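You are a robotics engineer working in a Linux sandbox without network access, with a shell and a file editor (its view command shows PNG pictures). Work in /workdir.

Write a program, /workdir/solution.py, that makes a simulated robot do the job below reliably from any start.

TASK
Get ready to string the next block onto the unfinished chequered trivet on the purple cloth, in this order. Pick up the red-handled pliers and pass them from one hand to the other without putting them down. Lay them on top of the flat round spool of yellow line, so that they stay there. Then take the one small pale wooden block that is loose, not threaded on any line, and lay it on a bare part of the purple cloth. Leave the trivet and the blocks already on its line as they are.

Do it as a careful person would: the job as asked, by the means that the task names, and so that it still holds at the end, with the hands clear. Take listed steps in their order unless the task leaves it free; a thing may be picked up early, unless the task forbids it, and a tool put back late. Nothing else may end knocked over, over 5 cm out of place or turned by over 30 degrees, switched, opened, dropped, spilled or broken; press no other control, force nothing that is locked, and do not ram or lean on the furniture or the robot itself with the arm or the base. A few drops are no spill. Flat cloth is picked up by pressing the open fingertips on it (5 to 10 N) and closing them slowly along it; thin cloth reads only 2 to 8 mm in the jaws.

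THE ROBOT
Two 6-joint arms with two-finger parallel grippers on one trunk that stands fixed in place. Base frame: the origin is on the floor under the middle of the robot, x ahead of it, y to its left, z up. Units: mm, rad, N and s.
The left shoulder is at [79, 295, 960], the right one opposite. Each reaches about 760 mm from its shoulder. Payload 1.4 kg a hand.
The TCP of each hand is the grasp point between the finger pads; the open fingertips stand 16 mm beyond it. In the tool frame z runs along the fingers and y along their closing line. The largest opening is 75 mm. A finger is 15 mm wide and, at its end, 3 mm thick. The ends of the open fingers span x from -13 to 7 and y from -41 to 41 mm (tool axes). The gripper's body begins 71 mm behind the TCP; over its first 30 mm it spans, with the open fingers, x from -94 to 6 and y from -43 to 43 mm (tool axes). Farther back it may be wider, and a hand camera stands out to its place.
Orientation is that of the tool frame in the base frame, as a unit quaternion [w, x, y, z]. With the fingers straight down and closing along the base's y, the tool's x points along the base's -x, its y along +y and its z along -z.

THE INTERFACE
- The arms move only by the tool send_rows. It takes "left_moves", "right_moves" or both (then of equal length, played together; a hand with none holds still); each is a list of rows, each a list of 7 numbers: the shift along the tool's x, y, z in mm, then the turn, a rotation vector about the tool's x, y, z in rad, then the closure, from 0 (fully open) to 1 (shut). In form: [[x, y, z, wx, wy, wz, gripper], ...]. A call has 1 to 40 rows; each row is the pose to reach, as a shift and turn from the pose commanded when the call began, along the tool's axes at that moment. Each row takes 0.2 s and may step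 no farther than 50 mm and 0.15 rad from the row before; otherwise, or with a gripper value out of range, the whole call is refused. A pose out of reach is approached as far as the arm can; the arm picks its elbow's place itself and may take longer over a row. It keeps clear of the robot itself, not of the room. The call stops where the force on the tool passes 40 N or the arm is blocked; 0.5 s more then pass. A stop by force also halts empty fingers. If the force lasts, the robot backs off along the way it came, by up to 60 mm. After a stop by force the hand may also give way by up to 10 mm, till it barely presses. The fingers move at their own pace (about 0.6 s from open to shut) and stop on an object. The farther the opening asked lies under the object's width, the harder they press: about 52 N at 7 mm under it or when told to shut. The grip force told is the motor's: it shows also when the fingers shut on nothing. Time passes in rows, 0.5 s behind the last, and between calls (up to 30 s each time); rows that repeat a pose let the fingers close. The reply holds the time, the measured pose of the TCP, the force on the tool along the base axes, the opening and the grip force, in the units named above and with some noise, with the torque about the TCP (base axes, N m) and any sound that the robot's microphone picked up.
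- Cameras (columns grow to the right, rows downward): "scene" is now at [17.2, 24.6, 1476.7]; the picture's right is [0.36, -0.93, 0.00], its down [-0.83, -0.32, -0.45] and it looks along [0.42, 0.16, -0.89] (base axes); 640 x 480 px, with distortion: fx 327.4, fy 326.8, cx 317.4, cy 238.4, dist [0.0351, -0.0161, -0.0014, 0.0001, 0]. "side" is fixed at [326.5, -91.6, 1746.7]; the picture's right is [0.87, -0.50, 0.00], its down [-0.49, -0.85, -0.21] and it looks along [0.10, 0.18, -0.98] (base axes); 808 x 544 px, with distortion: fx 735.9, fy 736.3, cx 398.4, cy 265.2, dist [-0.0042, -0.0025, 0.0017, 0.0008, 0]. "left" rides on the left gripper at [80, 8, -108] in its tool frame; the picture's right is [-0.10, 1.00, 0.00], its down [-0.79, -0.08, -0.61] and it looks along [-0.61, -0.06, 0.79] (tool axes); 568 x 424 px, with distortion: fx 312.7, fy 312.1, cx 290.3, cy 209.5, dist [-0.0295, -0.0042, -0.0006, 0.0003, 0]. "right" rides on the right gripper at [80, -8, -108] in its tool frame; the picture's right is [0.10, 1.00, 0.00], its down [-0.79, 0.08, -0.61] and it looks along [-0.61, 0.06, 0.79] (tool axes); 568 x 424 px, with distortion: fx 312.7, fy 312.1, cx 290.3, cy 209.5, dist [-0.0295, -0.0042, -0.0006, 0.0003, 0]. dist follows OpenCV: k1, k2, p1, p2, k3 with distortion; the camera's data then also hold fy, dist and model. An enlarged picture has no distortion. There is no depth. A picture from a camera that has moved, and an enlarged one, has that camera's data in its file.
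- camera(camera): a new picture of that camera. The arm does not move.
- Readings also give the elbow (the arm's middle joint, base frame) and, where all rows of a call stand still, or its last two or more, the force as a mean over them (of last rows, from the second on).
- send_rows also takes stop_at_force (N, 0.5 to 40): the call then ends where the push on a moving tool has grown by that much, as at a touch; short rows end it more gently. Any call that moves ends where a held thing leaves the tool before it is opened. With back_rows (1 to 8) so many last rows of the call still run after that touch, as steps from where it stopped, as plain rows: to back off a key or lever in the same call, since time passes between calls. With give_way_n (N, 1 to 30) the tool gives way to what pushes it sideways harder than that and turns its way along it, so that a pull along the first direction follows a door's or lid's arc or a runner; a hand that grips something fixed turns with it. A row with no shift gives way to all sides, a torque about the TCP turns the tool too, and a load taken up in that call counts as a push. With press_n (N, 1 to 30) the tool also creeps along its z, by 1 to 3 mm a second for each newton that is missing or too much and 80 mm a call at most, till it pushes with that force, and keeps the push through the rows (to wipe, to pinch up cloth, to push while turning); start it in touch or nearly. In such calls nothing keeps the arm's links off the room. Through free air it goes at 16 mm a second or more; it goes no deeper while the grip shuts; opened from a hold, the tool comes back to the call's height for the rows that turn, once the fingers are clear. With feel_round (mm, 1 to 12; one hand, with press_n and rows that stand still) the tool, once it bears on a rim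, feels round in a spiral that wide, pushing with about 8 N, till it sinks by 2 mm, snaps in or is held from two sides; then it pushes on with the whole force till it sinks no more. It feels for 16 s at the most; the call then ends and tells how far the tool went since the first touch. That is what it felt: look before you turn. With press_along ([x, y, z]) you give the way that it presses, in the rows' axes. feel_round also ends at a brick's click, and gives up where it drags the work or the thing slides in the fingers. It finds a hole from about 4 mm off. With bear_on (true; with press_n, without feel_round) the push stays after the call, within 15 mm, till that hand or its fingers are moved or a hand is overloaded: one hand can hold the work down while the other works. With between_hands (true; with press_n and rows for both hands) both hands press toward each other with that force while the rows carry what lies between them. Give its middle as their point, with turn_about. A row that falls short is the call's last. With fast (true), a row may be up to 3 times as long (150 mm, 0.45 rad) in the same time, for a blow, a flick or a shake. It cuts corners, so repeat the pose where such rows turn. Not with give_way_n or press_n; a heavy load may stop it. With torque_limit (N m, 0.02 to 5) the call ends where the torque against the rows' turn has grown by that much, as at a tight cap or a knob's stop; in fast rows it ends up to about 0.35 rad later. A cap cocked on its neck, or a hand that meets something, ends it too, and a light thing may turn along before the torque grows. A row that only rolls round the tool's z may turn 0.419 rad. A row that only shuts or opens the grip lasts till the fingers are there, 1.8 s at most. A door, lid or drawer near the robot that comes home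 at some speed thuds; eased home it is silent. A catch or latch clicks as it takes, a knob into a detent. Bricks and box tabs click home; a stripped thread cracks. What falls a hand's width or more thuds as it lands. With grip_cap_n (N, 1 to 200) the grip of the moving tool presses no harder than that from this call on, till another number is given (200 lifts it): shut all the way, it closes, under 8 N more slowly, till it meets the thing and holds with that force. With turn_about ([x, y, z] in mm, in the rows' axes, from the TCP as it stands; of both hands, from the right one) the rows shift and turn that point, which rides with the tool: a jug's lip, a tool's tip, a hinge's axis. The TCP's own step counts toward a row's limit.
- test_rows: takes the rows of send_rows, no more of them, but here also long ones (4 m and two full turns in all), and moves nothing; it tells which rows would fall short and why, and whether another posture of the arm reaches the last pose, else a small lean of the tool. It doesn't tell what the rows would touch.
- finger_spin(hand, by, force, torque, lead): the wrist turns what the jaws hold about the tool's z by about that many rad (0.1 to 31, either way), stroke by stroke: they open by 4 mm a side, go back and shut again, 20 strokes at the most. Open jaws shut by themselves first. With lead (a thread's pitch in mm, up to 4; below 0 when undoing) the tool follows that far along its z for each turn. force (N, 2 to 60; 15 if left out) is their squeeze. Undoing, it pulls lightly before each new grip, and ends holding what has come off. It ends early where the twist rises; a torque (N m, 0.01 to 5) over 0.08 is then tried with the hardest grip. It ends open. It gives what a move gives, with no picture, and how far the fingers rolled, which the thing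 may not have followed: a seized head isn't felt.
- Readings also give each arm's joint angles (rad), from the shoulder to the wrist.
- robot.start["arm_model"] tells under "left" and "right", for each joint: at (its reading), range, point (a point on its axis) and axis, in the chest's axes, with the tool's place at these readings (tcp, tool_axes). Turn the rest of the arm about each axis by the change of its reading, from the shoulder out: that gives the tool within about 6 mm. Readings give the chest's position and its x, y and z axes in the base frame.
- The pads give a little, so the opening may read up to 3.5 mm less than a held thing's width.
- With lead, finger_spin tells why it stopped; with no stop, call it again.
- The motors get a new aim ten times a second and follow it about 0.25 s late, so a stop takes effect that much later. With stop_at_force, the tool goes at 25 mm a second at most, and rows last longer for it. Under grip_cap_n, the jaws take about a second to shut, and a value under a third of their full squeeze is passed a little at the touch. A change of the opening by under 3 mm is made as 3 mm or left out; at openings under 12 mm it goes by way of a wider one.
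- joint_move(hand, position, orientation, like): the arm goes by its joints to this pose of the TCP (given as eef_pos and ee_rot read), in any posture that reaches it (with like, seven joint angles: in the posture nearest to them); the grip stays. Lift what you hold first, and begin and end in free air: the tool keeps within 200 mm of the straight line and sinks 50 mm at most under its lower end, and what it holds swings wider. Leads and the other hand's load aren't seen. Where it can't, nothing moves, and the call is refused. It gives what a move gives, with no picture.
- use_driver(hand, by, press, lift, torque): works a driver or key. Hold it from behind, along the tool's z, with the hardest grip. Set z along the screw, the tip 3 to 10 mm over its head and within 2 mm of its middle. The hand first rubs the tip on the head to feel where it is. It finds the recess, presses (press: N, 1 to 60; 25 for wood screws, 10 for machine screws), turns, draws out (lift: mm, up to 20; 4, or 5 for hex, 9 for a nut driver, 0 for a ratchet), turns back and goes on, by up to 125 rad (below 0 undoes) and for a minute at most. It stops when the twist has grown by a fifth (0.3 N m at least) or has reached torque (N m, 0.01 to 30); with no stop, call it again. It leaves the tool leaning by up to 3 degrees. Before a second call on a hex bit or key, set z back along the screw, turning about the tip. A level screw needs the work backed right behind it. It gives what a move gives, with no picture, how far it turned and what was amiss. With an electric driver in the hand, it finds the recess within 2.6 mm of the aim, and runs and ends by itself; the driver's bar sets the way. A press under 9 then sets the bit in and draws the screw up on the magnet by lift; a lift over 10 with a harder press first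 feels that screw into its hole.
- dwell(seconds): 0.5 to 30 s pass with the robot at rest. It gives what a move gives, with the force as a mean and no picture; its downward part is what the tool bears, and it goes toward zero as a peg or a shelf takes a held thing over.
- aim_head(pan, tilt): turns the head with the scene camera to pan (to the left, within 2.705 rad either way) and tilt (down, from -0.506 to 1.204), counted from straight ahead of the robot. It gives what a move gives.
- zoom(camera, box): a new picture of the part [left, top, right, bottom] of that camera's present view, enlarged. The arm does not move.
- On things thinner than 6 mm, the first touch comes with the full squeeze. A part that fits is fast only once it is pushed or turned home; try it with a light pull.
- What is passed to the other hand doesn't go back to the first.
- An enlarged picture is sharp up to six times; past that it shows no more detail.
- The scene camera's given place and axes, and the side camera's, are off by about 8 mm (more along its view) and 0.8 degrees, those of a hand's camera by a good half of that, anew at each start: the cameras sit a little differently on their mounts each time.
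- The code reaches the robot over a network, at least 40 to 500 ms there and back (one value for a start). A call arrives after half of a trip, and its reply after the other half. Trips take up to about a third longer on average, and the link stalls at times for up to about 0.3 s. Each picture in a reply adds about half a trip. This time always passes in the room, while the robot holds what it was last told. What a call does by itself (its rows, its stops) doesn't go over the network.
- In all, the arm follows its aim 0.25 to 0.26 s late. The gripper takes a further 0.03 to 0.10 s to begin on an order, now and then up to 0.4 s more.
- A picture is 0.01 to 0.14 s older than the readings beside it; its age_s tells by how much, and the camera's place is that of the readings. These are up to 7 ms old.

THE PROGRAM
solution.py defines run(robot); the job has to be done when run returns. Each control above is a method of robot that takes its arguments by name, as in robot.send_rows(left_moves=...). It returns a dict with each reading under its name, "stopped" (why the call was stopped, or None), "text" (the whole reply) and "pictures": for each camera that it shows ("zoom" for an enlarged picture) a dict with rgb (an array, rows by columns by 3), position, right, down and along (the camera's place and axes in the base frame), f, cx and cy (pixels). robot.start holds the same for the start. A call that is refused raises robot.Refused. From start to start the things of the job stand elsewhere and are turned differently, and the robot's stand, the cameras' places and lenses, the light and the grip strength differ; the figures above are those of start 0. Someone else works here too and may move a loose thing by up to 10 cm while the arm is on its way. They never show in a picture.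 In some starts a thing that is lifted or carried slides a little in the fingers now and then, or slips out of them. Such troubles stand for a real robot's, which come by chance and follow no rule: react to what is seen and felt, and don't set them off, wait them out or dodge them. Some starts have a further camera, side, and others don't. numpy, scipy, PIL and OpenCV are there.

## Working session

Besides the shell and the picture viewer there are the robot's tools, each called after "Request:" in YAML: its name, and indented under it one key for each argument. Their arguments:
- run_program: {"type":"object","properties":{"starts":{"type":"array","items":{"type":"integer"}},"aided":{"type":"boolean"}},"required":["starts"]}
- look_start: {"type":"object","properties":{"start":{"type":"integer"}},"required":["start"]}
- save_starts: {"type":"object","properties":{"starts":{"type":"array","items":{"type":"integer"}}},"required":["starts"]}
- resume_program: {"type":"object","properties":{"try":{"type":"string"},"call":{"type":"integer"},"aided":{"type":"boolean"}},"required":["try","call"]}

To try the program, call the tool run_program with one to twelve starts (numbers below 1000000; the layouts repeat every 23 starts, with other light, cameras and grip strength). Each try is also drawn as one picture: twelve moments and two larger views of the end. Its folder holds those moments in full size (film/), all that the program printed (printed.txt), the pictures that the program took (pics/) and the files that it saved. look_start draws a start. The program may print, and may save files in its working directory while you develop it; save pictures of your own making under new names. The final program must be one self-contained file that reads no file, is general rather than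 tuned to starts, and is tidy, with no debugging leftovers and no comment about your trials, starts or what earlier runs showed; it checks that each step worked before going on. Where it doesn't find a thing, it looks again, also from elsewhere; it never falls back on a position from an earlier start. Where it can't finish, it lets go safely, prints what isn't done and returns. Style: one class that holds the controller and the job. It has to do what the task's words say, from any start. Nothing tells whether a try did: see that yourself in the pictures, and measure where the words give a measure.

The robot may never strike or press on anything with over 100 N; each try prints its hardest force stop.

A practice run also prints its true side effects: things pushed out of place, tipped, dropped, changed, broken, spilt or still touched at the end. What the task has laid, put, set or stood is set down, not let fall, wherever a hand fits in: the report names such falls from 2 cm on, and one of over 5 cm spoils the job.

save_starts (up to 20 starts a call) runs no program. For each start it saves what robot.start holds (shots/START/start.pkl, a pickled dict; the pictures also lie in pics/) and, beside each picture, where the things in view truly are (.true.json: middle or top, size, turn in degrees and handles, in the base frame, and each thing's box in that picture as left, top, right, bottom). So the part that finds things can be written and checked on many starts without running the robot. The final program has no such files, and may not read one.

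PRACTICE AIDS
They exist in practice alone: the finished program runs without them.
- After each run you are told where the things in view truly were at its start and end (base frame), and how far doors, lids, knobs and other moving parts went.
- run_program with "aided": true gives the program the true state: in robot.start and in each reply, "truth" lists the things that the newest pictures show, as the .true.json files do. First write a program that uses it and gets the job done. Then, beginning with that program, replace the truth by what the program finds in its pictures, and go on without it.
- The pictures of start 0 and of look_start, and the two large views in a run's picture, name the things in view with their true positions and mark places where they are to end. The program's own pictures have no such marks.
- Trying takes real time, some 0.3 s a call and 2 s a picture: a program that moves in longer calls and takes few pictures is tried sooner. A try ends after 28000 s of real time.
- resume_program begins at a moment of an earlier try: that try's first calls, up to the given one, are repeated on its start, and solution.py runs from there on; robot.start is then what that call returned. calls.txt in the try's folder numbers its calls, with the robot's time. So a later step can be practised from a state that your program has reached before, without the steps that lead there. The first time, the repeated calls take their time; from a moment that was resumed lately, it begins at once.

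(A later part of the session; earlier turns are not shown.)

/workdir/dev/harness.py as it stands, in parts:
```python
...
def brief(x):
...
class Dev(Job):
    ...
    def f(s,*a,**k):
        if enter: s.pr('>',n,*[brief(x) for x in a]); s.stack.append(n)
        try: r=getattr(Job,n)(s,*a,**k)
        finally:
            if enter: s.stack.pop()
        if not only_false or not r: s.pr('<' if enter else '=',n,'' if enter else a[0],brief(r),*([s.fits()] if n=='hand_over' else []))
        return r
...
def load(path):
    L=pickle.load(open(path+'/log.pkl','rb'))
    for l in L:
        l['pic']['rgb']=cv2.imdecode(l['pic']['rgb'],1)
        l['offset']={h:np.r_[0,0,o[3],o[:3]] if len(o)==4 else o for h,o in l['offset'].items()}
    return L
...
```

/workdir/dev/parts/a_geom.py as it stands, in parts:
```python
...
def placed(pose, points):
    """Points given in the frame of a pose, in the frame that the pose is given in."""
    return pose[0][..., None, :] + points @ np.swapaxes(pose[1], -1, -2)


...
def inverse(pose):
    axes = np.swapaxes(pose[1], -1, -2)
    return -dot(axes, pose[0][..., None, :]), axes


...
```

Request:
run_program:
  starts: [8,3,5]
  aided: true

```text
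start 8: the program ran to its end; ended at 876 s after 305 calls; force stops 0; side effects: none; picture: runs/012_start8/film.png
truly, at the start (base frame, mm): pliers middle [322.0, 297.0, 768.0], turned -93.0 degrees; line spool middle [618.0, -54.0, 771.0], turned 124.0 degrees; pale wooden block middle [711.0, -13.0, 764.0], turned -103.0 degrees; microfibre cloth middle [562.0, 216.0, 761.0], its own corners [[527.0, 336.0, 762.0], [452.0, 153.0, 762.0], [598.0, 93.0, 762.0], [672.0, 282.0, 762.0]], 100% lying open; block pair middle [497.0, 191.0, 767.0], turned to -0.1 degrees (shut 0.0, open 16.0); block pair middle [505.0, 216.0, 767.0], turned to -0.1 degrees (shut 0.0, open 16.0); block pair middle [512.0, 241.0, 767.0], turned to -1.5 degrees (shut 0.0, open 16.0); block pair middle [520.0, 265.0, 767.0], turned to 0.0 degrees (shut 0.0, open 16.0); inner strung block middle [523.0, 186.0, 766.0], turned -17.0 degrees; outer strung block middle [516.0, 160.0, 766.0], turned -3.0 degrees; block pair middle [530.0, 208.0, 766.0], turned to -0.1 degrees (shut 0.0, open 16.0); working line middle [495.0, 116.0, 762.0]; block pair middle [537.0, 233.0, 766.0], turned to -0.8 degrees (shut 0.0, open 16.0); block pair middle [527.0, 290.0, 767.0], turned to 0.1 degrees (shut 0.0, open 16.0); block pair middle [544.0, 258.0, 766.0], turned to 0.0 degrees (shut 0.0, open 16.0); block pair middle [547.0, 176.0, 766.0], turned to -0.1 degrees (shut 0.0, open 16.0)
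truly, at the end (base frame, mm): pliers middle [607.0, -46.0, 790.0], turned 9.0 degrees; line spool middle [618.0, -54.0, 771.0], turned 124.0 degrees; pale wooden block middle [573.0, 128.0, 767.0], turned -111.0 degrees; microfibre cloth middle [562.0, 216.0, 761.0], its own corners [[527.0, 336.0, 762.0], [453.0, 152.0, 762.0], [599.0, 94.0, 762.0], [672.0, 282.0, 762.0]], 100% lying open
truly, parts that move: block pair turns from 0 (shut) to 16 (open) degrees: -0.1 at the start, -0.1 to -0 on the way, -0 at the end; block pair turns from 0 (shut) to 16 (open) degrees: -0.1 at the start, -0.1 to -0 on the way, -0 at the end; block pair turns from 0 (shut) to 16 (open) degrees: -1.5 at the start, -1.5 to -1.5 on the way, -1.5 at the end; block pair turns from 0 (shut) to 16 (open) degrees: 0 at the start, 0 to 0.1 on the way, 0.1 at the end; block pair turns from 0 (shut) to 16 (open) degrees: -0.1 at the start, -0.1 to -0 on the way, -0 at the end; block pair turns from 0 (shut) to 16 (open) degrees: -0.8 at the start, -0.8 to -0.8 on the way, -0.8 at the end; block pair turns from 0 (shut) to 16 (open) degrees: 0.1 at the start, 0.1 to 0.1 on the way, 0.1 at the end; block pair turns from 0 (shut) to 16 (open) degrees: 0 at the start, 0 to 0 on the way, 0 at the end

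start 3: the program ran to its end; ended at 575 s after 168 calls; force stops 0; side effects: none; picture: runs/012_start3/film.png
truly, at the start (base frame, mm): pliers middle [271.0, 418.0, 768.0], turned 121.0 degrees; line spool middle [583.0, -72.0, 771.0], turned 70.0 degrees; pale wooden block middle [700.0, 93.0, 764.0], turned -146.0 degrees; microfibre cloth middle [562.0, 216.0, 761.0], its own corners [[527.0, 336.0, 762.0], [452.0, 153.0, 762.0], [598.0, 93.0, 762.0], [672.0, 282.0, 762.0]], 100% lying open; block pair middle [497.0, 191.0, 767.0], turned to -0.1 degrees (shut 0.0, open 16.0); block pair middle [505.0, 216.0, 767.0], turned to -0.1 degrees (shut 0.0, open 16.0); block pair middle [512.0, 241.0, 767.0], turned to -1.5 degrees (shut 0.0, open 16.0); block pair middle [520.0, 265.0, 767.0], turned to 0.0 degrees (shut 0.0, open 16.0); inner strung block middle [523.0, 186.0, 766.0], turned -17.0 degrees; outer strung block middle [517.0, 160.0, 766.0], turned -3.0 degrees; block pair middle [530.0, 208.0, 766.0], turned to -0.1 degrees (shut 0.0, open 16.0); working line middle [495.0, 116.0, 762.0]; block pair middle [527.0, 290.0, 767.0], turned to 0.1 degrees (shut 0.0, open 16.0); block pair middle [537.0, 233.0, 766.0], turned to -0.8 degrees (shut 0.0, open 16.0); block pair middle [545.0, 258.0, 766.0], turned to 0.0 degrees (shut 0.0, open 16.0); block pair middle [547.0, 176.0, 766.0], turned to -0.1 degrees (shut 0.0, open 16.0)
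truly, at the end (base frame, mm): pliers middle [568.0, -78.0, 790.0], turned 39.0 degrees; line spool middle [586.0, -71.0, 771.0], turned 72.0 degrees; pale wooden block middle [671.0, 93.0, 764.0], turned -146.0 degrees; microfibre cloth middle [562.0, 216.0, 761.0], its own corners [[527.0, 336.0, 762.0], [452.0, 153.0, 762.0], [598.0, 93.0, 762.0], [672.0, 282.0, 762.0]], 100% lying open; spool line middle [554.0, -123.0, 764.0]
truly, parts that move: block pair turns from 0 (shut) to 16 (open) degrees: -0.1 at the start, -0.1 to -0 on the way, -0 at the end; block pair turns from 0 (shut) to 16 (open) degrees: -0.1 at the start, -0.1 to -0.1 on the way, -0.1 at the end; block pair turns from 0 (shut) to 16 (open) degrees: -1.5 at the start, -1.5 to -1.5 on the way, -1.5 at the end; block pair turns from 0 (shut) to 16 (open) degrees: 0 at the start, 0 to 0 on the way, 0 at the end; block pair turns from 0 (shut) to 16 (open) degrees: -0.1 at the start, -0.1 to -0.1 on the way, -0.1 at the end; block pair turns from 0 (shut) to 16 (open) degrees: 0.1 at the start, 0.1 to 0.1 on the way, 0.1 at the end; block pair turns from 0 (shut) to 16 (open) degrees: -0.8 at the start, -0.8 to -0.8 on the way, -0.8 at the end; block pair turns from 0 (shut) to 16 (open) degrees: 0 at the start, 0 to 0 on the way, 0 at the end
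Not done: lay the loose block on the cloth

start 5: the program ran to its end; ended at 863 s after 237 calls; force stops 0; side effects: none; picture: runs/012_start5/film.png
truly, at the start (base frame, mm): pliers middle [228.0, 334.0, 768.0], turned -47.0 degrees; line spool middle [602.0, 40.0, 771.0], turned 57.0 degrees; pale wooden block middle [709.0, 131.0, 764.0], turned 30.0 degrees; microfibre cloth middle [491.0, 216.0, 761.0], its own corners [[456.0, 336.0, 762.0], [381.0, 153.0, 762.0], [527.0, 93.0, 762.0], [601.0, 282.0, 762.0]], 100% lying open; threading needle middle [447.0, 34.0, 761.0], turned -35.0 degrees; working line middle [424.0, 116.0, 762.0]; block pair middle [434.0, 216.0, 767.0], turned to -0.1 degrees (shut 0.0, open 16.0); block pair middle [442.0, 241.0, 767.0], turned to -1.5 degrees (shut 0.0, open 16.0); block pair middle [427.0, 191.0, 767.0], turned to -0.1 degrees (shut 0.0, open 16.0); block pair middle [449.0, 265.0, 767.0], turned to 0.0 degrees (shut 0.0, open 16.0); block pair middle [457.0, 290.0, 767.0], turned to 0.1 degrees (shut 0.0, open 16.0); block pair middle [459.0, 208.0, 766.0], turned to -0.1 degrees (shut 0.0, open 16.0); inner strung block middle [452.0, 186.0, 766.0], turned -17.0 degrees; block pair middle [466.0, 233.0, 766.0], turned to -0.8 degrees (shut 0.0, open 16.0); block pair middle [474.0, 258.0, 766.0], turned to 0.0 degrees (shut 0.0, open 16.0); outer strung block middle [446.0, 160.0, 766.0], turned -3.0 degrees
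truly, at the end (base frame, mm): pliers middle [594.0, 48.0, 790.0], turned 10.0 degrees; line spool middle [607.0, 42.0, 771.0], turned 54.0 degrees; pale wooden block middle [654.0, 153.0, 766.0], turned 56.0 degrees; microfibre cloth middle [491.0, 216.0, 761.0], its own corners [[456.0, 336.0, 762.0], [381.0, 153.0, 762.0], [527.0, 93.0, 762.0], [601.0, 282.0, 762.0]], 100% lying open
truly, parts that move: block pair turns from 0 (shut) to 16 (open) degrees: -0.1 at the start, -0.1 to -0.1 on the way, -0.1 at the end; block pair turns from 0 (shut) to 16 (open) degrees: -1.5 at the start, -1.5 to -1.5 on the way, -1.5 at the end; block pair turns from 0 (shut) to 16 (open) degrees: -0.1 at the start, -0.1 to -0.1 on the way, -0.1 at the end; block pair turns from 0 (shut) to 16 (open) degrees: 0 at the start, 0 to 0 on the way, 0 at the end; block pair turns from 0 (shut) to 16 (open) degrees: 0.1 at the start, 0.1 to 0.1 on the way, 0.1 at the end; block pair turns from 0 (shut) to 16 (open) degrees: -0.1 at the start, -0.1 to -0.1 on the way, -0.1 at the end; block pair turns from 0 (shut) to 16 (open) degrees: -0.8 at the start, -0.8 to -0.8 on the way, -0.8 at the end; block pair turns from 0 (shut) to 16 (open) degrees: 0 at the start, 0 to 0 on the way, 0 at the end
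Not done: lay the loose block on the cloth
```

```bash
cd /workdir; cat > dev/brief.sh <<'E'
#!/bin/bash
# brief.sh RUN [width] : the log without plain moves and repeats
grep -v -E ' move [lr] | grip [lr] |^ *[0-9.]+ +< [a-z_]+ +None|(grasp|taking|pull) (left|right) \(inf' /workdir/runs/${1/_/_start}/dbg.txt | sed -E "s/  +/ /g; s/\[ /[/g; s/\. / /g; s/\.\]/]/g; s/\.0,/,/g; s/np\.//g; s/'//g; s/ x\[[^]]*\]//g; s/( [0-9.-]+\/[0-9.]+){4,}/ ../g; s/\.[0-9] / /g" | awk '{k=$0; sub(/^ *[0-9.]+ /,"",k); if (k!=p1 && k!=p2 && k!=p3) print; p3=p2; p2=p1; p1=k}' | cut -c1-${2:-150}
E
dev/brief.sh 012_3 | sed -n '1,95p'
```

```text
 0 > pass_pliers
 16 survey #2 {pliers: [261 408 768 ]@120, spool: [577 -83 782 ]@-163, block: [697 83 764 ]@32, cloth: [572 118 762 ]@0} yaw 44 {pliers: False, block:
 16 = pliers_grasp left (0.7, [237 450 776.8] z(120,8), 55.0)
 16 = taking right (1.3, [-4 0 5.9] z(0,21))
 16 = taking left (3.9, [-25 0 5.9] z(0,28))
 16 > pick_up left pliers pliers_grasp 200
 16 = pliers_grasp left (0.7, [237 450 776.8] z(120,8), 55.0)
 40 sight #7 l pliers [261 424 768 ]@120 0.91/0.59 off [0 0 -3] [-1 -0 -3.1] true [271, 418, 768.0]@121
 40 = pliers_grasp left (0.3, [237 466 776.8] z(120,8), 55.0)
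 43 sight #8 l pliers [260 426 768 ]@120 0.91/0.49 off [0 0 -3] [-1 -0 -3.4] true [271, 418, 768.0]@121
 47 sight #9 l pliers [260 427 768 ]@120 0.93/0.49 off [0 0 -2] [-1 -0 -3 ] true [271, 418, 768.0]@121
 52 sight #10 l pliers [259 427 768 ]@120 0.92/0.52 off [0 0 -2] [-2 -0 -3.4] true [271, 418, 768.0]@121
 60 held #11 l [46 -1 2.9] x [-0.99 0.02 0.13] z [-0.13 0 -0.99] 0.96/0.41
 60 < pick_up True
 60 > hand_over left right
 62 = taking right (1.3, [-4 0 5.9] z(0,21))
 62 = meeting left [571 51 894.4] z(-74,95)
 81 held #12 l [44 -3 7 ] x [-0.97 -0 0.25] z [-0.25 0.01 -0.97] ..
 131 held #17 r [-1 1 6.9] x [-0.92 -0 0.39] z [-0.39 0 -0.92] ..
 131 < hand_over True ..
 131 > lay_pliers
 131 > put_down right spool
 149 = laying right (0.6, [569 -91 799.5] z(40,23), 55.6)
 162 held #18 r [4 0 -0.9] x [-0.96 -0.01 0.29] z [-0.29 0.04 -0.96] 0.95/0.79
 162 sight #18 r spool [577 -83 782 ]@-163 0.95/0.79 0.67/0.41 off [-4 -17 -6] [-2 4 0.9] true [583, -72, 771.0]@70
 162 = laying right (0.7, [575 -85 800.4] z(46,22), 55.4)
 166 held #19 r [5 0 -1.2] x [-0.96 -0.02 0.29] z [-0.29 0.06 -0.96] 0.96/0.79
 166 sight #19 r spool [575 -80 782 ]@-163 0.96/0.79 0.76/0.33 off [-4 -17 -10] [-1 5 1.6] true [583, -72, 771.0]@70
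 170 held #20 r [3 0 -1.6] x [-0.96 -0.02 0 ] z [-0 0.07 -0.95] 0.97/0.77
 170 sight #20 r spool [578 -79 782 ]@-163 0.97/0.77 1.00/0.21 off [-4 -17 -6] [-2 5 1.4] true [583, -72, 771.0]@70
 175 held #21 r [4 0 -1.5] x [-0.96 -0.02 0.29] z [-0.29 0.08 -0.96] 0.97/0.78
 175 sight #21 r spool [583 -77 782 ]@-163 0.97/0.78 0.75/0.24 off [-4 -17 -5] [-2 5 1.1] true [585, -71, 771.0]@71
 185 < put_down [573 -84 802.9] z(-167,174)
 196 survey #23 {pliers: [566 -94 790 ]@37, spool: [580 -82 782 ]@-69, block: [697 83 764 ]@32, cloth: [572 118 762 ]@0} yaw 44 {pliers: True_, block:
 196 > lay_block
 196 > pull_block
 196 = block_pull left (2.5, [690 82 781.8] z(-7,36), 0, [-74 8 -0 ])
 196 = block_pull right (6.4, [686 82 777.3] z(7,60), 0, [-74 -9 -0 ])
 220 sight #28 l block [697 83 764 ]@32 .. off [-4 -7 -6] [2 0 -3.1] true [700, 93, 764.0]@-146
 220 = block_pull left (2, [690 82 781.8] z(-7,36), 0, [-74 8 -0 ])
 223 sight #29 l block [697 86 764 ]@32 .. off [-4 -7 -6] [2 0 -3.2] true [700, 93, 764.0]@-146
 227 sight #30 l block [697 86 764 ]@32 .. off [-4 -7 -6] [2 0 -3.1] true [700, 93, 764.0]@-146
 231 sight #31 l block [697 86 764 ]@32 off [-4 -7 -6] [2 0 -3.1] true [702, 93, 764.0]@-146
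 242 < pull_block True
 242 = block_grasp left (5.7, [664 86 776.8] z(-45,40), 47.0)
 242 > pick_up left block block_grasp 25
 261 sight #33 l block None .. off [-4 -7 -4] [1 -0 -3.1] true [671, 93, 764.0]@-146
 261 < pick_up False
 261 > lay_block
 276 survey #34 {pliers: [566 -94 790 ]@37, spool: [580 -82 782 ]@-70, block: [667 82 764 ]@34, cloth: [572 118 762 ]@0} yaw 44 {pliers: True_, block:
 276 = block_grasp left (6.4, [662 87 776.8] z(-44,40), 47.0)
 276 > pick_up left block block_grasp 25
 299 sight #39 l block [667 82 764 ]@37 .. off [0 -4 -5] [1 -0 -2.8] true [671, 93, 764.0]@-146
 299 = block_grasp left (4.2, [663 87 776.8] z(-47,40), 47.0)
 305 sight #40 l block None .. off [0 -4 -5] [1 -0 -2.5] true [671, 93, 764.0]@-146
 305 = descend left False
 309 < pick_up False
 309 > lay_block
 322 survey #41 {pliers: [566 -94 790 ]@38, spool: [580 -82 782 ]@-72, block: [667 82 764 ]@34, cloth: [572 118 762 ]@0} yaw 44 {pliers: True_, block:
 322 = block_grasp left (5.7, [662 87 776.8] z(-44,40), 47.0)
 322 > pick_up left block block_grasp 25
 346 sight #46 l block [667 82 764 ]@37 .. off [1 -4 -5] [1 -0 -2.8] true [671, 93, 764.0]@-146
 346 = block_grasp left (4.1, [663 87 776.8] z(-47,40), 47.0)
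 352 sight #47 l block None .. off [1 -4 -4] [1 -0 -2.5] true [671, 93, 764.0]@-146
 352 = descend left False
 356 < pick_up False
 356 > lay_block
 370 survey #48 {pliers: [566 -94 790 ]@37, spool: [581 -82 782 ]@-79, block: [667 82 764 ]@35, cloth: [572 118 762 ]@0} yaw 44 {pliers: True_, block:
 370 = block_grasp left (5.6, [662 87 776.8] z(-43,40), 47.0)
 370 > pick_up left block block_grasp 25
 394 sight #53 l block None .. off [1 -4 -5] [1 -0 -2.8] true [671, 93, 764.0]@-146
 394 < pick_up False
 394 > lay_block
 409 survey #54 {pliers: [566 -95 790 ]@37, spool: [581 -82 782 ]@-80, block: None, cloth: [572 118 762 ]@0} yaw 44 {pliers: True_, block: False} ..
 423 = travel left False
 487 = locate block False
 487 > lay_block
 488 survey #66 {pliers: [566 -94 790 ]@38, spool: [580 -82 782 ]@-83, block: None, cloth: [572 118 762 ]@0} yaw 44 {pliers: True_, block: False} ..
 574 > let_go
 574 END cpu 179 {pliers: True_, block: False}
```

```bash
cd /workdir; python dev/show.py 012_3 28 31 32 33 40 18; sed -n '/ 227\.[0-9]/,/ 261/p' runs/012_start3/dbg.txt | grep -E 'move|grip' | cut -c1-130;  grep -E 'sight #(33|39|40|46|47)' runs/012_start3/dbg.txt | cut -c1-230
```

```text
 227.2    move l [685.  88. 799.] err [-0.6  1.1 -0.2] [-0.2  0.2 -0.1] trim [-1. -1.  0.] op 0.0 
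 231.3    move l [692.  84. 780.] err [ 1.  -1.7  5.6] [-0.2 -0.5  0.1] trim [-1. -1.  0.] op 0.0 nolearn
 238.9    move l [620.  93. 774.] err [ 2.1 -0.6  3.2] [-0.2 -0.9 -0. ] trim [-1. -1.  0.] op 0.0 nolearn
 242.5    move l [599.  94. 828.] err [-1.8 -1.2 -2.8] [ 0.1  0.1 -0.2] trim [-0. -0.  1.] op 0.0 
 249.6    grip l (47.0) 46.9 0.2
 261.1    move l [647. 103. 843.] err [-0.2 -0.3  0.1] [0.1 0.1 0.3] trim [ 0. -0.  1.] op 46.9 
 261.1    sight #33 l block None 0.63/1.00 0.59/1.00 0.00/1.00 0.00/1.00 0.61/1.00 0.39/1.00 0.59/1.00 0.33/1.00 0.24/1.00 0.10/0.66 0.12/0.57 0.00/0.39 0.13/0.58 0.12/0.66 0.00/0.45 off [-4. -7. -4.] [ 1.4 -0.8 -3.1] true [671.0,
 299.5    sight #39 l block [667.5  82.6 764. ]@37 0.66/1.00 0.59/1.00 0.00/1.00 0.00/1.00 0.67/1.00 0.37/1.00 0.18/0.27 0.60/1.00 0.26/1.00 0.29/1.00 0.29/0.80 0.19/0.68 0.10/0.66 0.33/0.79 0.27/0.68 0.05/0.53 off [ 0. -4. -5.] [
 305.0    sight #40 l block None 0.65/1.00 0.60/1.00 0.00/1.00 0.00/1.00 0.61/1.00 0.29/1.00 0.06/0.95 0.60/1.00 0.58/1.00 0.26/1.00 0.34/1.00 0.33/1.00 0.26/0.55 0.39/1.00 0.39/1.00 0.32/0.58 off [ 0. -4. -5.] [ 1.5 -0.8 -2.5] tr
 346.2    sight #46 l block [667.4  82.5 764. ]@37 0.62/1.00 0.58/1.00 0.00/1.00 0.00/1.00 0.65/1.00 0.44/1.00 0.02/0.61 0.59/1.00 0.30/1.00 0.27/1.00 0.26/0.80 0.17/0.66 0.08/0.55 0.32/0.82 0.26/0.68 0.05/0.53 off [ 1. -4. -5.] [
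 352.2    sight #47 l block None 0.63/1.00 0.59/1.00 0.00/1.00 0.00/1.00 0.60/1.00 0.30/1.00 0.07/0.61 0.59/1.00 0.49/1.00 0.25/1.00 0.34/1.00 0.34/0.86 0.21/0.64 0.39/1.00 0.39/0.95 0.24/0.66 off [ 1. -4. -4.] [ 1.4 -0.8 -2.5] tr
```

View /workdir/dev/m1.png

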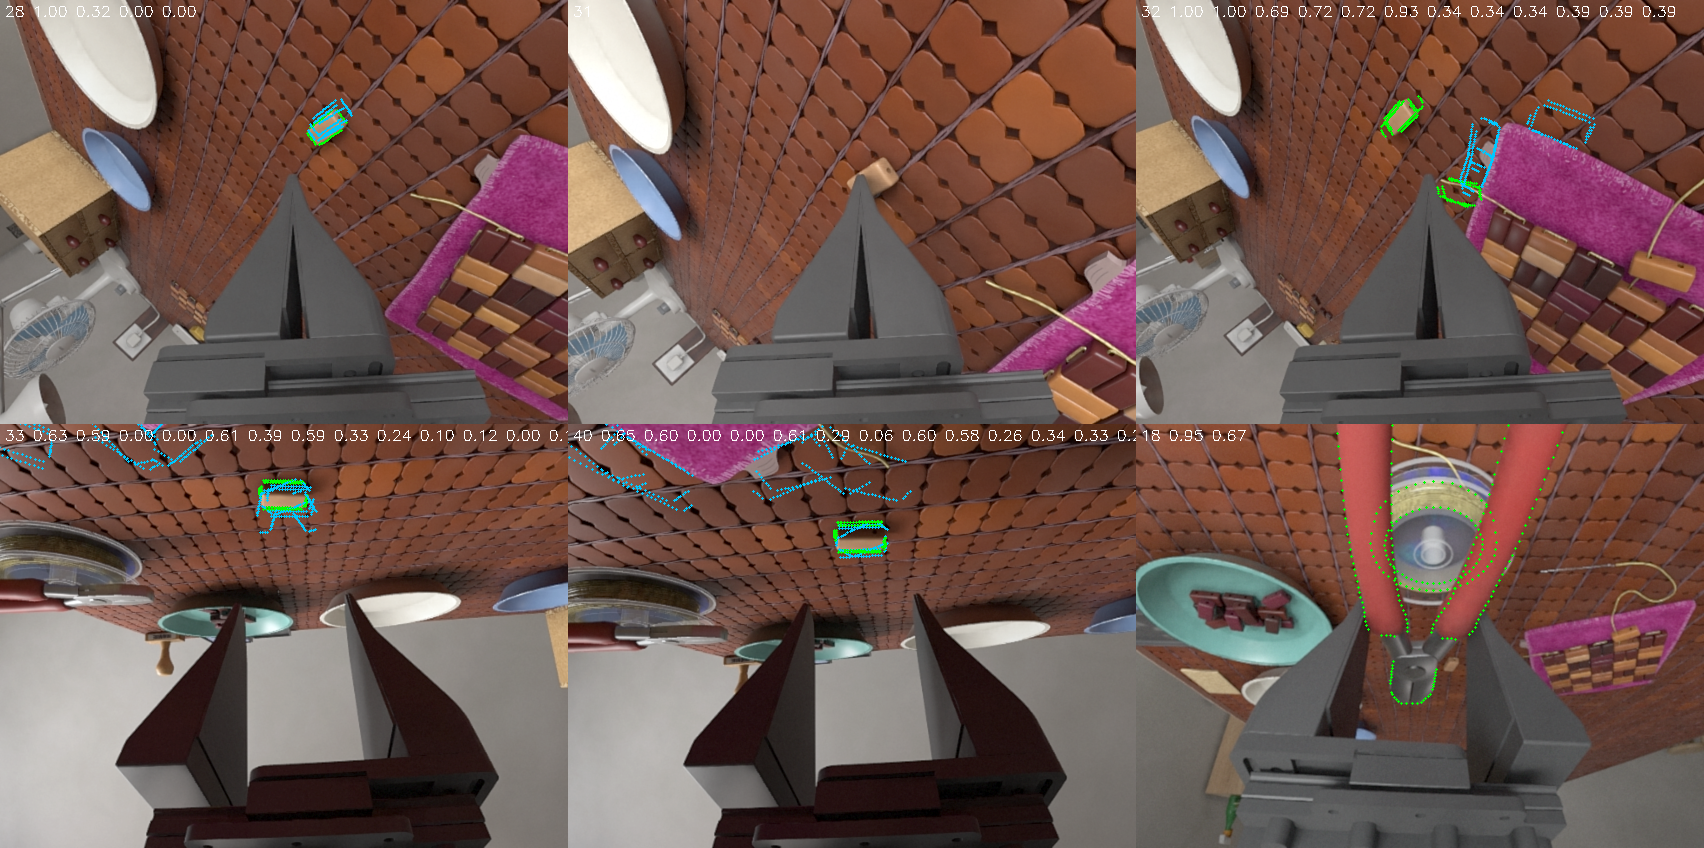

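```bash
cd /workdir; dev/brief.sh 012_8 140 | grep -v -E '^ *[0-9]+ sight #[0-9]+ . (pliers|cloth) \[' | awk 'NR<=150' | grep -v -E 'held #|> lay_block|> pick_up|= block_pull right' | cut -c1-125
```

```text
 0 > pass_pliers
 15 survey #2 {pliers: [329 290 768 ]@-93, spool: [617 -54 782 ]@-82, block: [706 -15 764 ]@79, cloth: [572 124 762 ]@0} yaw 
 15 > pull_block
 15 = block_pull left (6, [697 -11 779 ] z(-26,52), 0, [-69 71 -0 ])
 38 sight #7 l block [706 -15 764 ]@79 .. off [-5 7 4] [-3 1 2 ] true [711, -13, 764.0]@-103
 38 = block_pull left (5.7, [697 -11 778.2] z(-26,56), 0, [-69 71 -0 ])
 42 sight #8 l block [707 -14 764 ]@80 .. off [-5 7 3] [-3 2 1.8] true [711, -13, 764.0]@-103
 45 sight #9 l block [707 -15 764 ]@79 .. off [-5 7 3] [-3 2 0.7] true [711, -13, 764.0]@-103
 49 sight #10 l block [707 -15 764 ]@79 off [-5 7 4] [-3 2 -0.1] true [711, -14, 764.0]@-103
 62 < pull_block True
 62 > pull_block
 62 = block_pull left (6.2, [702 -7 778.2] z(-25,56), 0, [-70 71 -0 ])
 72 sight #12 l block [706 -14 764 ]@78 .. off [-5 7 4] [-3 1 1.5] true [709, -12, 764.0]@-103
 72 = block_pull left (5.5, [696 -10 778.2] z(-26,56), 0, [-69 71 -0 ])
 75 sight #13 l block [706 -14 764 ]@80 .. off [-5 7 4] [-3 1 1.6] true [709, -12, 764.0]@-103
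 78 sight #14 l block [705 -15 764 ]@77 .. off [-5 7 3] [-4 2 0.6] true [709, -12, 764.0]@-103
 82 sight #15 l block [705 -15 764 ]@77 off [-5 7 5] [-4 2 -0.1] true [710, -13, 764.0]@-103
 95 < pull_block True
 95 > pull_block
 95 = block_pull left (5.7, [700 -6 778.2] z(-26,56), 0, [-70 71 -0 ])
 105 sight #17 l block [705 -14 764 ]@78 .. off [-5 7 4] [-3 1 1.6] true [708, -12, 764.0]@-103
 105 = block_pull left (5.3, [695 -10 778.2] z(-26,56), 0, [-69 71 -0 ])
 108 sight #18 l block [704 -14 764 ]@80 .. off [-5 7 4] [-3 2 1.6] true [708, -12, 764.0]@-103
 111 sight #19 l block [704 -14 764 ]@77 .. off [-5 7 3] [-4 2 0.6] true [708, -12, 764.0]@-103
 115 sight #20 l block [704 -14 764 ]@77 off [-5 7 5] [-4 2 -0.1] true [709, -13, 764.0]@-104
 128 < pull_block True
 128 > pull_block
 128 = block_pull left (5.7, [699 -6 778.2] z(-26,56), 0, [-70 71 -0 ])
 137 sight #22 l block [704 -13 764 ]@78 .. off [-5 7 5] [-3 1 1.6] true [707, -12, 764.0]@-104
 137 = block_pull left (5.2, [694 -9 778.2] z(-26,56), 0, [-69 71 -0 ])
 140 sight #23 l block [704 -13 764 ]@79 .. off [-5 7 4] [-3 1 1.6] true [707, -12, 764.0]@-104
 144 sight #24 l block [703 -15 764 ]@76 .. off [-5 7 3] [-4 1 0.4] true [707, -12, 764.0]@-104
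 147 sight #25 l block [703 -15 764 ]@76 off [-5 7 5] [-4 2 -0.1] true [708, -12, 764.0]@-104
 161 < pull_block True
 161 > pull_block
 161 = block_pull left (5.4, [698 -5 778.2] z(-25,56), 0, [-70 71 -0 ])
 170 sight #27 l block [703 -13 764 ]@77 .. off [-5 7 4] [-3 1 1.4] true [706, -11, 764.0]@-104
 170 = block_pull left (5.1, [693 -9 778.2] z(-26,56), 0, [-69 71 -0 ])
 173 sight #28 l block [703 -13 764 ]@79 .. off [-5 7 4] [-3 1 1.6] true [706, -11, 764.0]@-104
 176 sight #29 l block [702 -14 764 ]@76 .. off [-5 7 3] [-3 1 0.5] true [706, -11, 764.0]@-104
 180 sight #30 l block [702 -14 764 ]@76 off [-5 7 4] [-4 2 -0.2] true [707, -12, 764.0]@-104
 193 < pull_block True
 193 = pliers_grasp left (1.2, [327 240 776.9] z(87,8), 55.0)
 193 = taking right (9.1, [-24 0 5.9] z(0,21))
 193 = pliers_grasp right (6, [327 235 777.4] z(87,30), 55.0)
 193 = taking left (13.2, [-26 0 5.6] z(0,35))
 193 = pliers_grasp left (1.2, [327 240 776.9] z(87,8), 55.0)
 217 sight #32 l pliers None .. off [-5 7 -1] [-3 -1 4.6] true [355, 338, 768.0]@-128
 217 < pick_up False
 217 > pass_pliers
 235 survey #33 {pliers: [362 328 768 ]@-128, spool: [617 -55 782 ]@76, block: [700 -11 764 ]@-102, cloth: [572 124 762 ]@0} 
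 235 > pull_block
 235 = block_pull left (5.4, [690 -8 778.2] z(-26,56), 0, [-69 71 -0 ])
 257 sight #38 l block [700 -11 764 ]@-102 .. off [-6 7 4] [-3 1 1.9] true [704, -10, 764.0]@-104
 257 = block_pull left (4.3, [691 -8 779 ] z(-26,52), 0, [-69 71 -0 ])
 260 sight #39 l block [699 -12 764 ]@-100 .. off [-6 7 3] [-3 1 1.6] true [704, -10, 764.0]@-104
 263 sight #40 l block [700 -13 764 ]@-102 .. off [-6 7 4] [-3 2 1.1] true [704, -10, 764.0]@-104
 267 sight #41 l block [700 -13 764 ]@-102 off [-6 7 5] [-4 2 -0 ] true [705, -11, 764.0]@-104
 280 < pull_block True
 280 > pull_block
 280 = block_pull left (4.3, [693 -3 779 ] z(-26,52), 0, [-70 71 -0 ])
 290 sight #43 l block [698 -10 764 ]@78 .. off [-6 7 4] [-3 1 2 ] true [702, -9, 764.0]@-104
 290 = block_pull left (3.9, [689 -7 779 ] z(-26,52), 0, [-69 71 -0 ])
 293 sight #44 l block [698 -11 764 ]@80 .. off [-6 7 4] [-3 1 1.9] true [702, -9, 764.0]@-104
 296 sight #45 l block [698 -12 764]@77 .. off [-6 7 3] [-3 2 1 ] true [702, -9, 764.0]@-104
 300 sight #46 l block [698 -12 764]@77 off [-6 7 5] [-4 2 0.1] true [703, -10, 764.0]@-104
 313 < pull_block True
 313 > pull_block
 313 = block_pull left (4, [691 -3 779 ] z(-26,52), 0, [-70 71 -0 ])
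 322 sight #48 l block [696 -10 764 ]@78 .. off [-6 7 4] [-3 2 2 ] true [701, -9, 764.0]@-104
 322 = block_pull left (3.8, [687 -6 779 ] z(-26,52), 0, [-69 71 -0 ])
 325 sight #49 l block [697 -10 764 ]@80 .. off [-6 7 4] [-3 2 1.8] true [701, -9, 764.0]@-104
 328 sight #50 l block [697 -11 764 ]@78 .. off [-6 7 4] [-3 2 1 ] true [701, -9, 764.0]@-104
 332 sight #51 l block [697 -11 764 ]@78 off [-6 7 5] [-4 2 0.1] true [702, -9, 764.0]@-104
 345 < pull_block True
 345 > pull_block
 345 = block_pull left (3.8, [690 -1 779 ] z(-26,52), 0, [-70 71 -0 ])
 355 sight #53 l block [695 -9 764 ]@78 .. off [-6 7 4] [-3 1 1.8] true [699, -8, 764.0]@-104
 355 = block_pull left (3.6, [686 -6 779 ] z(-26,52), 0, [-69 71 -0 ])
 358 sight #54 l block [695 -9 764 ]@79 .. off [-6 7 4] [-3 2 1.8] true [699, -8, 764.0]@-104
 362 sight #55 l block [695 -10 764 ]@79 .. off [-6 7 4] [-4 2 0.9] true [699, -8, 764.0]@-104
 366 sight #56 l block [695 -10 764 ]@79 off [-6 7 5] [-4 2 0.2] true [700, -8, 764.0]@-104
 379 < pull_block True
 379 > pull_block
 379 = block_pull left (3.7, [689 -1 779 ] z(-26,52), 0, [-70 71 -0 ])
 389 sight #58 l block [694 -8 764 ]@78 .. off [-6 7 5] [-3 1 1.9] true [698, -7, 764.0]@-104
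 389 = block_pull left (3.5, [685 -5 779 ] z(-26,52), 0, [-69 71 -0 ])
 392 sight #59 l block [694 -9 764 ]@78 .. off [-6 7 4] [-3 2 1.7] true [698, -7, 764.0]@-104
 395 sight #60 l block [695 -10 764 ]@75 .. off [-6 7 5] [-4 2 1 ] true [698, -7, 764.0]@-104
 399 sight #61 l block [695 -10 764 ]@75 off [-6 7 5] [-4 2 0.3] true [700, -8, 765.0]@-103
 412 < pull_block True
 412 = pliers_grasp left (1.5, [331 289 776.9] z(52,8), 55.0)
 412 = taking right (8.8, [-24 0 5.9] z(0,21))
 412 = pliers_grasp right (7.6, [326 283 776.3] z(52,45), 55.0)
 412 = taking left (13.3, [-26 0 5.6] z(0,35))
 412 = pliers_grasp left (1.5, [331 289 776.9] z(52,8), 55.0)
 438 = pliers_grasp left (0.8, [326 295 777.5] z(52,15), 55.0)
 454 < pick_up True
 454 > hand_over left right
 456 = taking right (8.8, [-24 0 5.9] z(0,21))
 456 = meeting left [550 -19 899.1] z(-84,99)
 525 < hand_over True ..
 525 > lay_pliers
 525 > put_down right spool
 542 = laying right (7.6, [589 -59 799.6] z(11,27), 60.9)
 555 sight #74 r spool [617 -55 782 ]@76 .. off [1 -12 -10] [2 5 -2.2] true [618, -54, 771.0]@124
 555 = laying right (7.1, [590 -58 799.6] z(11,27), 60.9)
 560 sight #75 r spool [617 -52 782 ]@76 .. off [1 -12 -13] [2 5 -1.5] true [618, -54, 771.0]@124
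 566 sight #76 r spool None .. off [1 -12 -12] [2 5 -1.4] true [618, -54, 771.0]@124
 566 = descend right False
 574 > lay_pliers
 575 survey #77 {pliers: None, spool: None, block: [695 -7 764 ]@78, cloth: [572 124 762 ]@0} yaw 45 {pliers: False, block: F
 611 > put_down right spool
 611 = laying right (7.6, [586 -59 799.4] z(9,29), 60.9)
 621 sight #84 r spool [615 -54 782 ]@-23 .. off [-2 -13 -11] [2 5 -1.3] true [618, -54, 771.0]@124
 621 = laying right (7.4, [587 -59 799.4] z(9,31), 60.9)
 628 sight #85 r spool [613 -53 782 ]@-23 .. off [-2 -13 -13] [2 5 -1.2] true [618, -54, 771.0]@124
 635 sight #86 r spool [610 -54 782 ]@-23 .. off [-2 -13 -13] [2 5 -1.2] true [618, -54, 771.0]@124
 641 sight #87 r spool [610 -54 782 ]@-23 .. off [-2 -13 -12] [2 5 -0.9] true [618, -54, 771.0]@124
 653 < put_down [601 -55 796.6] z(-179,173)
 664 survey #89 {pliers: [606 -55 790 ]@9, spool: [618 -54 782 ]@63, block: [695 -7 764 ]@75, cloth: [572 124 762 ]@0} yaw 45
 664 > pull_block
 664 = block_pull left (4.8, [686 -4 778.2] z(-26,56), 0, [-69 71 -0 ])
 686 sight #94 l block [695 -7 764 ]@78 .. off [-3 7 3] [-3 1 1.9] true [697, -7, 764.0]@-104
 686 = block_pull left (3.6, [686 -4 779 ] z(-26,52), 0, [-69 71 -0 ])
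 689 sight #95 l block [695 -8 764 ]@79 .. off [-3 7 4] [-3 1 1.8] true [697, -7, 764.0]@-104
```

```bash
cd /workdir; dev/brief.sh 012_8 140 | awk '$1>=690' | grep -v -E 'held #|> lay_block|> pick_up|= block_pull right|sight #[0-9]+ l cloth|< pull|> pull' | cut -c1-125 | awk '/block_pull/{print; next} /sight/ && !/ \.\. /{print; next} !/sight/{print}' | head -30; echo; dev/brief.sh 012_5 140 | grep -v -E '> lay_block|> pick_up|= block_pull right|sight #[0-9]+ l cloth|< pull|> pull|sight #[0-9]+ . pliers \[' | cut -c1-125 | head -64
```

```text
 696 sight #97 l block [697 -8 764 ]@78 off [-3 7 6] [-4 2 0.7] true [698, -7, 764.0]@-103
 709 = block_pull left (3.3, [686 2 779.8] z(-25,48), 0, [-70 71 -0 ])
 719 = block_pull left (3, [681 -1 779.8] z(-26,48), 0, [-69 71 -0 ])
 729 sight #102 l block [690 -4 764 ]@78 off [-3 7 4] [-4 2 0.1] true [692, -5, 764.0]@-104
 742 = block_pull left (3.1, [684 2 779.8] z(-25,48), 0, [-70 71 -0 ])
 752 = block_pull left (3, [680 -1 779.8] z(-26,48), 0, [-69 71 -0 ])
 762 sight #107 l block [689 -5 764 ]@78 off [-3 7 5] [-4 2 0.5] true [692, -4, 764.0]@-104
 775 = block_pull left (3, [683 2 779.8] z(-25,48), 0, [-70 71 -0 ])
 785 = block_pull left (3, [680 -2 779.8] z(-26,48), 0, [-69 71 -0 ])
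 795 sight #112 l block [689 -5 764 ]@76 off [-3 7 4] [-4 2 0.5] true [691, -4, 764.0]@-104
 808 = block_grasp left (3.6, [612 56 777.3] z(-19,32), 47.0)
 821 = block_grasp left (2.5, [610 54 777.3] z(-20,32), 47.0)
 838 < pick_up True
 838 > put_down left cloth
 838 = laying left (0.1, [570 125 779.3] z(-20,32), 33.9)
 862 < put_down [573 124 765.6] z(120,180)
 874 survey #124 {pliers: [606 -55 790 ]@9, spool: [618 -54 782 ]@61, block: [573 124 764 ]@70, cloth: [572 124 762 ]@0} yaw 
 874 > let_go
 874 END cpu 248 {pliers: True_, block: True_}

 0 > pass_pliers
 17 survey #2 {pliers: [249 334 768 ]@-47, spool: [620 33 782 ]@-57, block: [730 125 764 ]@30, cloth: [521 123 762 ]@0} yaw 4
 17 = block_pull left (3, [722 127 780.6] z(-15,44), 0, [-96 25 -0 ])
 43 sight #7 l block [730 125 764 ]@30 .. off [18 -3 3] [0 -1 0.8] true [709, 131, 764.0]@30
 43 = block_pull left (2.3, [722 126 781.2] z(-15,40), 0, [-96 25 -0 ])
 46 sight #8 l block [730 128 764 ]@30 .. off [18 -3 3] [0 -0 0.7] true [709, 131, 764.0]@30
 51 sight #9 l block [731 128 764 ]@32 .. off [18 -3 2] [0 -0 0.8] true [709, 131, 764.0]@30
 55 sight #10 l block [731 128 764 ]@32 off [18 -3 3] [0 -0 0.6] true [712, 130, 764.0]@30
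 70 = block_grasp left (7.3, [704 141 776.8] z(-31,40), 47.0)
 70 = pliers_grasp left (0.9, [283 298 776.9] z(133,8), 55.0)
 70 = taking right (3.9, [-26 0 5.6] z(0,35))
 70 = pliers_grasp right (13.4, [286 291 779.6] z(112,45), 55.0)
 70 = taking left (3, [-25 0 5.9] z(0,28))
 70 = pliers_grasp left (0.9, [283 298 776.9] z(133,8), 55.0)
 95 = pliers_grasp left (0, [285 298 776.9] z(133,8), 55.0)
 114 held #16 l [48 -1 15 ] x [-0.99 0.02 -0.13] z [0.13 0 -0.99] 1.00/0.38
 114 < pick_up True
 114 > hand_over left right
 116 = taking right (3.9, [-26 0 5.6] z(0,35))
 116 = meeting left [568 -29 897.9] z(-76,95)
 137 held #17 l [48 -1 17.3] x [-0.99 0.01 -0.13] z [0.13 0 -0.99] ..
 189 held #23 r [-17 3 18.9] x [-0 0.03 0 ] z [-0 -0.02 -0 ] ..
 189 < hand_over True ..
 189 > lay_pliers
 189 > put_down right spool
 208 = laying right (0.6, [589 19 799.6] z(17,37), 61.8)
 220 held #24 r [-16 1 17.9] x [-0.79 0.05 0.61] z [-0.61 -0.03 -0.79] ..
 220 sight #24 r spool [620 33 782 ]@-57 .. off [19 -8 -4] [0 0 -2.6] true [602, 40, 771.0]@57
 220 = laying right (0, [590 22 799.8] z(15,38), 61.8)
 227 held #25 r [-16 1 17.9] x [-0.79 0.05 0.61] z [-0.61 -0.03 -0.79] ..
 227 sight #25 r spool [618 34 782 ]@-57 .. off [19 -8 -6] [0 1 -2 ] true [602, 40, 771.0]@57
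 234 held #26 r [-16 1 17.9] x [-0.79 0.05 0.61] z [-0.61 -0.03 -0.79] ..
 234 sight #26 r spool [618 32 782 ]@-57 .. off [19 -8 -4] [0 1 -1.9] true [602, 40, 771.0]@57
 242 held #27 r [-18 0 14.6] x [-0.82 0.03 0.57] z [-0.57 -0.01 -0.82] ..
 242 sight #27 r spool None .. off [19 -8 -5] [0 1 -1.8] true [604, 40, 771.0]@56
 242 = descend right False
 250 > lay_pliers
 252 survey #28 {pliers: None, spool: None, block: [706 135 764 ]@44, cloth: [521 123 762 ]@0} yaw 45 {pliers: False, block: 
 274 held #33 r [-18 0 14.6] x [-0.82 0.03 0.57] z [-0.57 -0.01 -0.82] ..
 292 held #34 r [-16 0 19.2] x [-0.79 0.03 0.62] z [-0.62 -0.03 -0.79] ..
 307 held #35 r [-16 0 19.2] x [-0.79 0.03 0.62] z [-0.62 -0.03 -0.79] ..
 320 held #36 r [-16 0 19.2] x [-0.79 0.03 0.62] z [-0.62 -0.03 -0.79] ..
 320 = locate spool False
 320 > lay_pliers
 326 survey #37 {pliers: None, spool: [621 33 782 ]@101, block: [707 136 764 ]@42, cloth: [521 123 762 ]@0} yaw 45 {pliers: F
 326 > put_down right spool
 326 = laying right (0.3, [589 28 799.7] z(6,38), 61.8)
 345 held #42 r [-16 1 18.5] x [-0.78 0.05 0.62] z [-0.62 -0.02 -0.78] ..
 345 sight #42 r spool [621 33 782 ]@101 .. off [21 -9 -4] [0 0 -1.9] true [604, 40, 771.0]@57
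 345 = laying right (0, [589 27 799.5] z(6,39), 61.8)
 352 held #43 r [-16 1 19.1] x [-0.78 0.04 0.62] z [-0.63 -0.02 -0.78] ..
 352 sight #43 r spool [624 31 782 ]@101 .. off [21 -9 -5] [0 0 -1.6] true [604, 40, 771.0]@57
 360 held #44 r [-16 1 19.1] x [-0.78 0.04 0.62] z [-0.63 -0.02 -0.78] ..
 360 sight #44 r spool [620 31 782 ]@101 .. off [21 -9 -5] [0 0 -1.5] true [604, 40, 771.0]@57
 367 held #45 r [-16 1 19.1] x [-0.78 0.04 0.62] z [-0.63 -0.02 -0.78] ..
 367 sight #45 r spool [620 31 782 ]@101 .. off [21 -9 -5] [0 0 -1.5] true [607, 42, 771.0]@55
 383 < put_down [613 31 793.7]@10
 396 survey #47 {pliers: [617 35 790 ]@10, spool: [624 36 782 ]@-62, block: [706 135 764 ]@46, cloth: [521 123 762 ]@0} yaw 4
 396 = block_pull left (2.2, [700 136 781.8] z(-14,36), 0, [-72 18 -0 ])
 420 sight #52 l block [706 135 764 ]@45 .. off [18 -3 2] [0 -1 1 ] true [686, 141, 764.0]@45
 420 = block_pull left (1.7, [701 136 782.4] z(-14,32), 0, [-72 18 -0 ])
 424 sight #53 l block [707 138 764 ]@45 .. off [18 -3 2] [0 -1 0.7] true [686, 141, 764.0]@45
 428 sight #54 l block [706 138 764 ]@45 .. off [18 -3 1] [0 -1 0.8] true [686, 141, 764.0]@45
 433 sight #55 l block [706 138 764 ]@45 off [18 -3 1] [0 -1 0.8] true [689, 140, 764.0]@45
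```

```bash
cd /workdir; python dev/show.py 012_8 76 012_5 22 23 24 27 55 012_8 112 012_3 17 21;  dev/brief.sh 012_5 140 | awk '$1>=433' | grep -v -E '> lay_block|> pick_up|= block_pull right|< pull|> pull' | cut -c1-125 | head -16; python - <<'E'
import sys; sys.path.insert(0,'/workdir/dev')
from harness import *
for run,idx,h in (('012_start3',range(15,22),'right'),('012_start5',range(20,28),'right'),('012_start8',range(71,77),'right')):
    L=load('/workdir/runs/'+run)
    for i in idx:
        l=L[i]; t=l['truth'].get('pliers')
        if not t or l['cam']!=h: continue
        pts=placed(inverse(l['reading'][h]),np.array([t['centre']]+t['handles'],float)); f=max([f for f in l['fits'] if f[1][0][0]=='handle'],key=lambda f:f[2][1])
        print(run,i,'true',pts.round().tolist(),'fit',f[2][0][0].round(),f[2][0][1][:,0].round(2),'%.2f'%f[2][1],l['opening'][h])
E
```

```text
 433 sight #55 l block [706 138 764 ]@45 off [18 -3 1] [0 -1 0.8] true [689, 140, 764.0]@45
 444 = block_grasp left (3.9, [670 153 777.1] z(-32,36), 47.0)
 462 sight #57 l block None .. off [18 -3 0] [0 -1 1.2] true [654, 153, 766.0]@56
 462 < pick_up False
 477 survey #58 {pliers: [617 35 790 ]@10, spool: [625 36 782 ]@83, block: [674 147 764 ]@-122, cloth: [521 123 762 ]@0} yaw 
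 477 = block_grasp left (3.8, [669 150 777.1] z(-32,36), 47.0)
 500 sight #63 l block None .. off [18 -3 0] [0 -1 1.3] true [654, 153, 766.0]@56
 500 < pick_up False
 516 survey #64 {pliers: [617 35 790 ]@10, spool: [624 36 782 ]@-61, block: None, cloth: [521 123 762 ]@0} yaw 45 {pliers: Tr
 601 = locate block False
 602 survey #77 {pliers: [617 35 790 ]@10, spool: [625 37 782 ]@54, block: None, cloth: [521 123 762 ]@0} yaw 45 {pliers: Tru
 689 survey #90 {pliers: [616 35 790 ]@10, spool: [624 35 782 ]@70, block: None, cloth: [521 123 762 ]@0} yaw 45 {pliers: Tru
 778 survey #103 {pliers: [617 35 790 ]@10, spool: [624 36 782 ]@-59, block: None, cloth: [521 123 762 ]@0} yaw 45 {pliers: T
 863 > let_go
 863 END cpu 274 {pliers: True_, block: False}
012_start3 15 true [[0.0, -8.0, 22.0], [39.0, -14.0, 9.0]] fit [-3.  1. 38.] [-0.91  0.01  0.41] 0.72 75.0
012_start3 16 true [[2.0, -8.0, -8.0], [42.0, -13.0, -19.0]] fit [-5.  1. 11.] [-0.92  0.01  0.38] 0.72 75.0
012_start3 17 true [[5.0, -8.0, -8.0], [43.0, -13.0, -20.0]] fit [-2.  1.  7.] [-0.92 -0.    0.39] 0.72 46.6
012_start3 18 true [[21.0, 2.0, 0.0], [58.0, -6.0, -13.0]] fit [ 4.  1. -1.] [-0.96 -0.01  0.29] 0.95 46.4
012_start3 19 true [[22.0, 0.0, -0.0], [61.0, -8.0, -13.0]] fit [ 6.  1. -1.] [-0.96 -0.02  0.29] 0.96 46.4
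012_start3 20 true [[21.0, -0.0, -1.0], [59.0, -8.0, -13.0]] fit [ 3.  1. -2.] [-0.96 -0.02  0.3 ] 0.97 46.4
012_start3 21 true [[22.0, -0.0, -1.0], [61.0, -7.0, -13.0]] fit [ 4.  1. -1.] [-0.96 -0.02  0.29] 0.97 46.4
012_start5 20 true [[-3.0, 8.0, 35.0], [32.0, 2.0, 12.0]] fit [-11.   1.  45.] [-0.83  0.    0.56] 0.68 75.0
012_start5 21 true [[-11.0, 9.0, 9.0], [24.0, 3.0, -13.0]] fit [-8.  1.  7.] [-0.86 -0.02  0.51] 0.69 75.0
012_start5 22 true [[-20.0, 10.0, 22.0], [13.0, 3.0, -2.0]] fit [-18.   4.  19.] [-0.8   0.03  0.6 ] 0.73 75.0
012_start5 23 true [[-20.0, 8.0, 23.0], [12.0, 0.0, -2.0]] fit [-18.   2.  18.] [-0.8   0.05  0.6 ] 0.69 52.8
012_start5 24 true [[-14.0, 5.0, 24.0], [17.0, -3.0, -1.0]] fit [-16.   2.  18.] [-0.79  0.05  0.61] 0.76 52.8
012_start5 25 true [[-13.0, 5.0, 25.0], [18.0, -3.0, 0.0]] fit [-18.   1.  17.] [-0.81  0.05  0.59] 0.66 52.8
012_start5 26 true [[-14.0, 8.0, 23.0], [19.0, -2.0, -1.0]] fit [-19.   1.  15.] [-0.82  0.05  0.57] 0.62 52.8
012_start5 27 true [[-14.0, 8.0, 24.0], [18.0, -0.0, -2.0]] fit [-19.   0.  15.] [-0.82  0.03  0.57] 0.71 52.8
012_start8 71 true [[-26.0, 10.0, 33.0], [11.0, 6.0, 17.0]] fit [-22.  10.  42.] [-0.94  0.01  0.33] 0.74 75.1
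012_start8 72 true [[-22.0, -2.0, 5.0], [15.0, -5.0, -13.0]] fit [-17.  -0.  13.] [-0.93 -0.01  0.37] 0.69 75.1
012_start8 73 true [[-23.0, -3.0, 5.0], [14.0, -6.0, -13.0]] fit [-17.  -0.  13.] [-0.93 -0.    0.38] 0.74 51.9
012_start8 74 true [[-8.0, -4.0, 26.0], [27.0, -10.0, 7.0]] fit [-8. -1.  4.] [-0.95 -0.    0.3 ] 0.73 51.9
012_start8 75 true [[-6.0, -4.0, 29.0], [30.0, -10.0, 9.0]] fit [-16.  -0.  12.] [-0.92  0.01  0.38] 0.73 51.9
012_start8 76 true [[-7.0, -5.0, 28.0], [29.0, -11.0, 8.0]] fit [-16.  -1.  12.] [-0.92  0.01  0.38] 0.79 51.9
```

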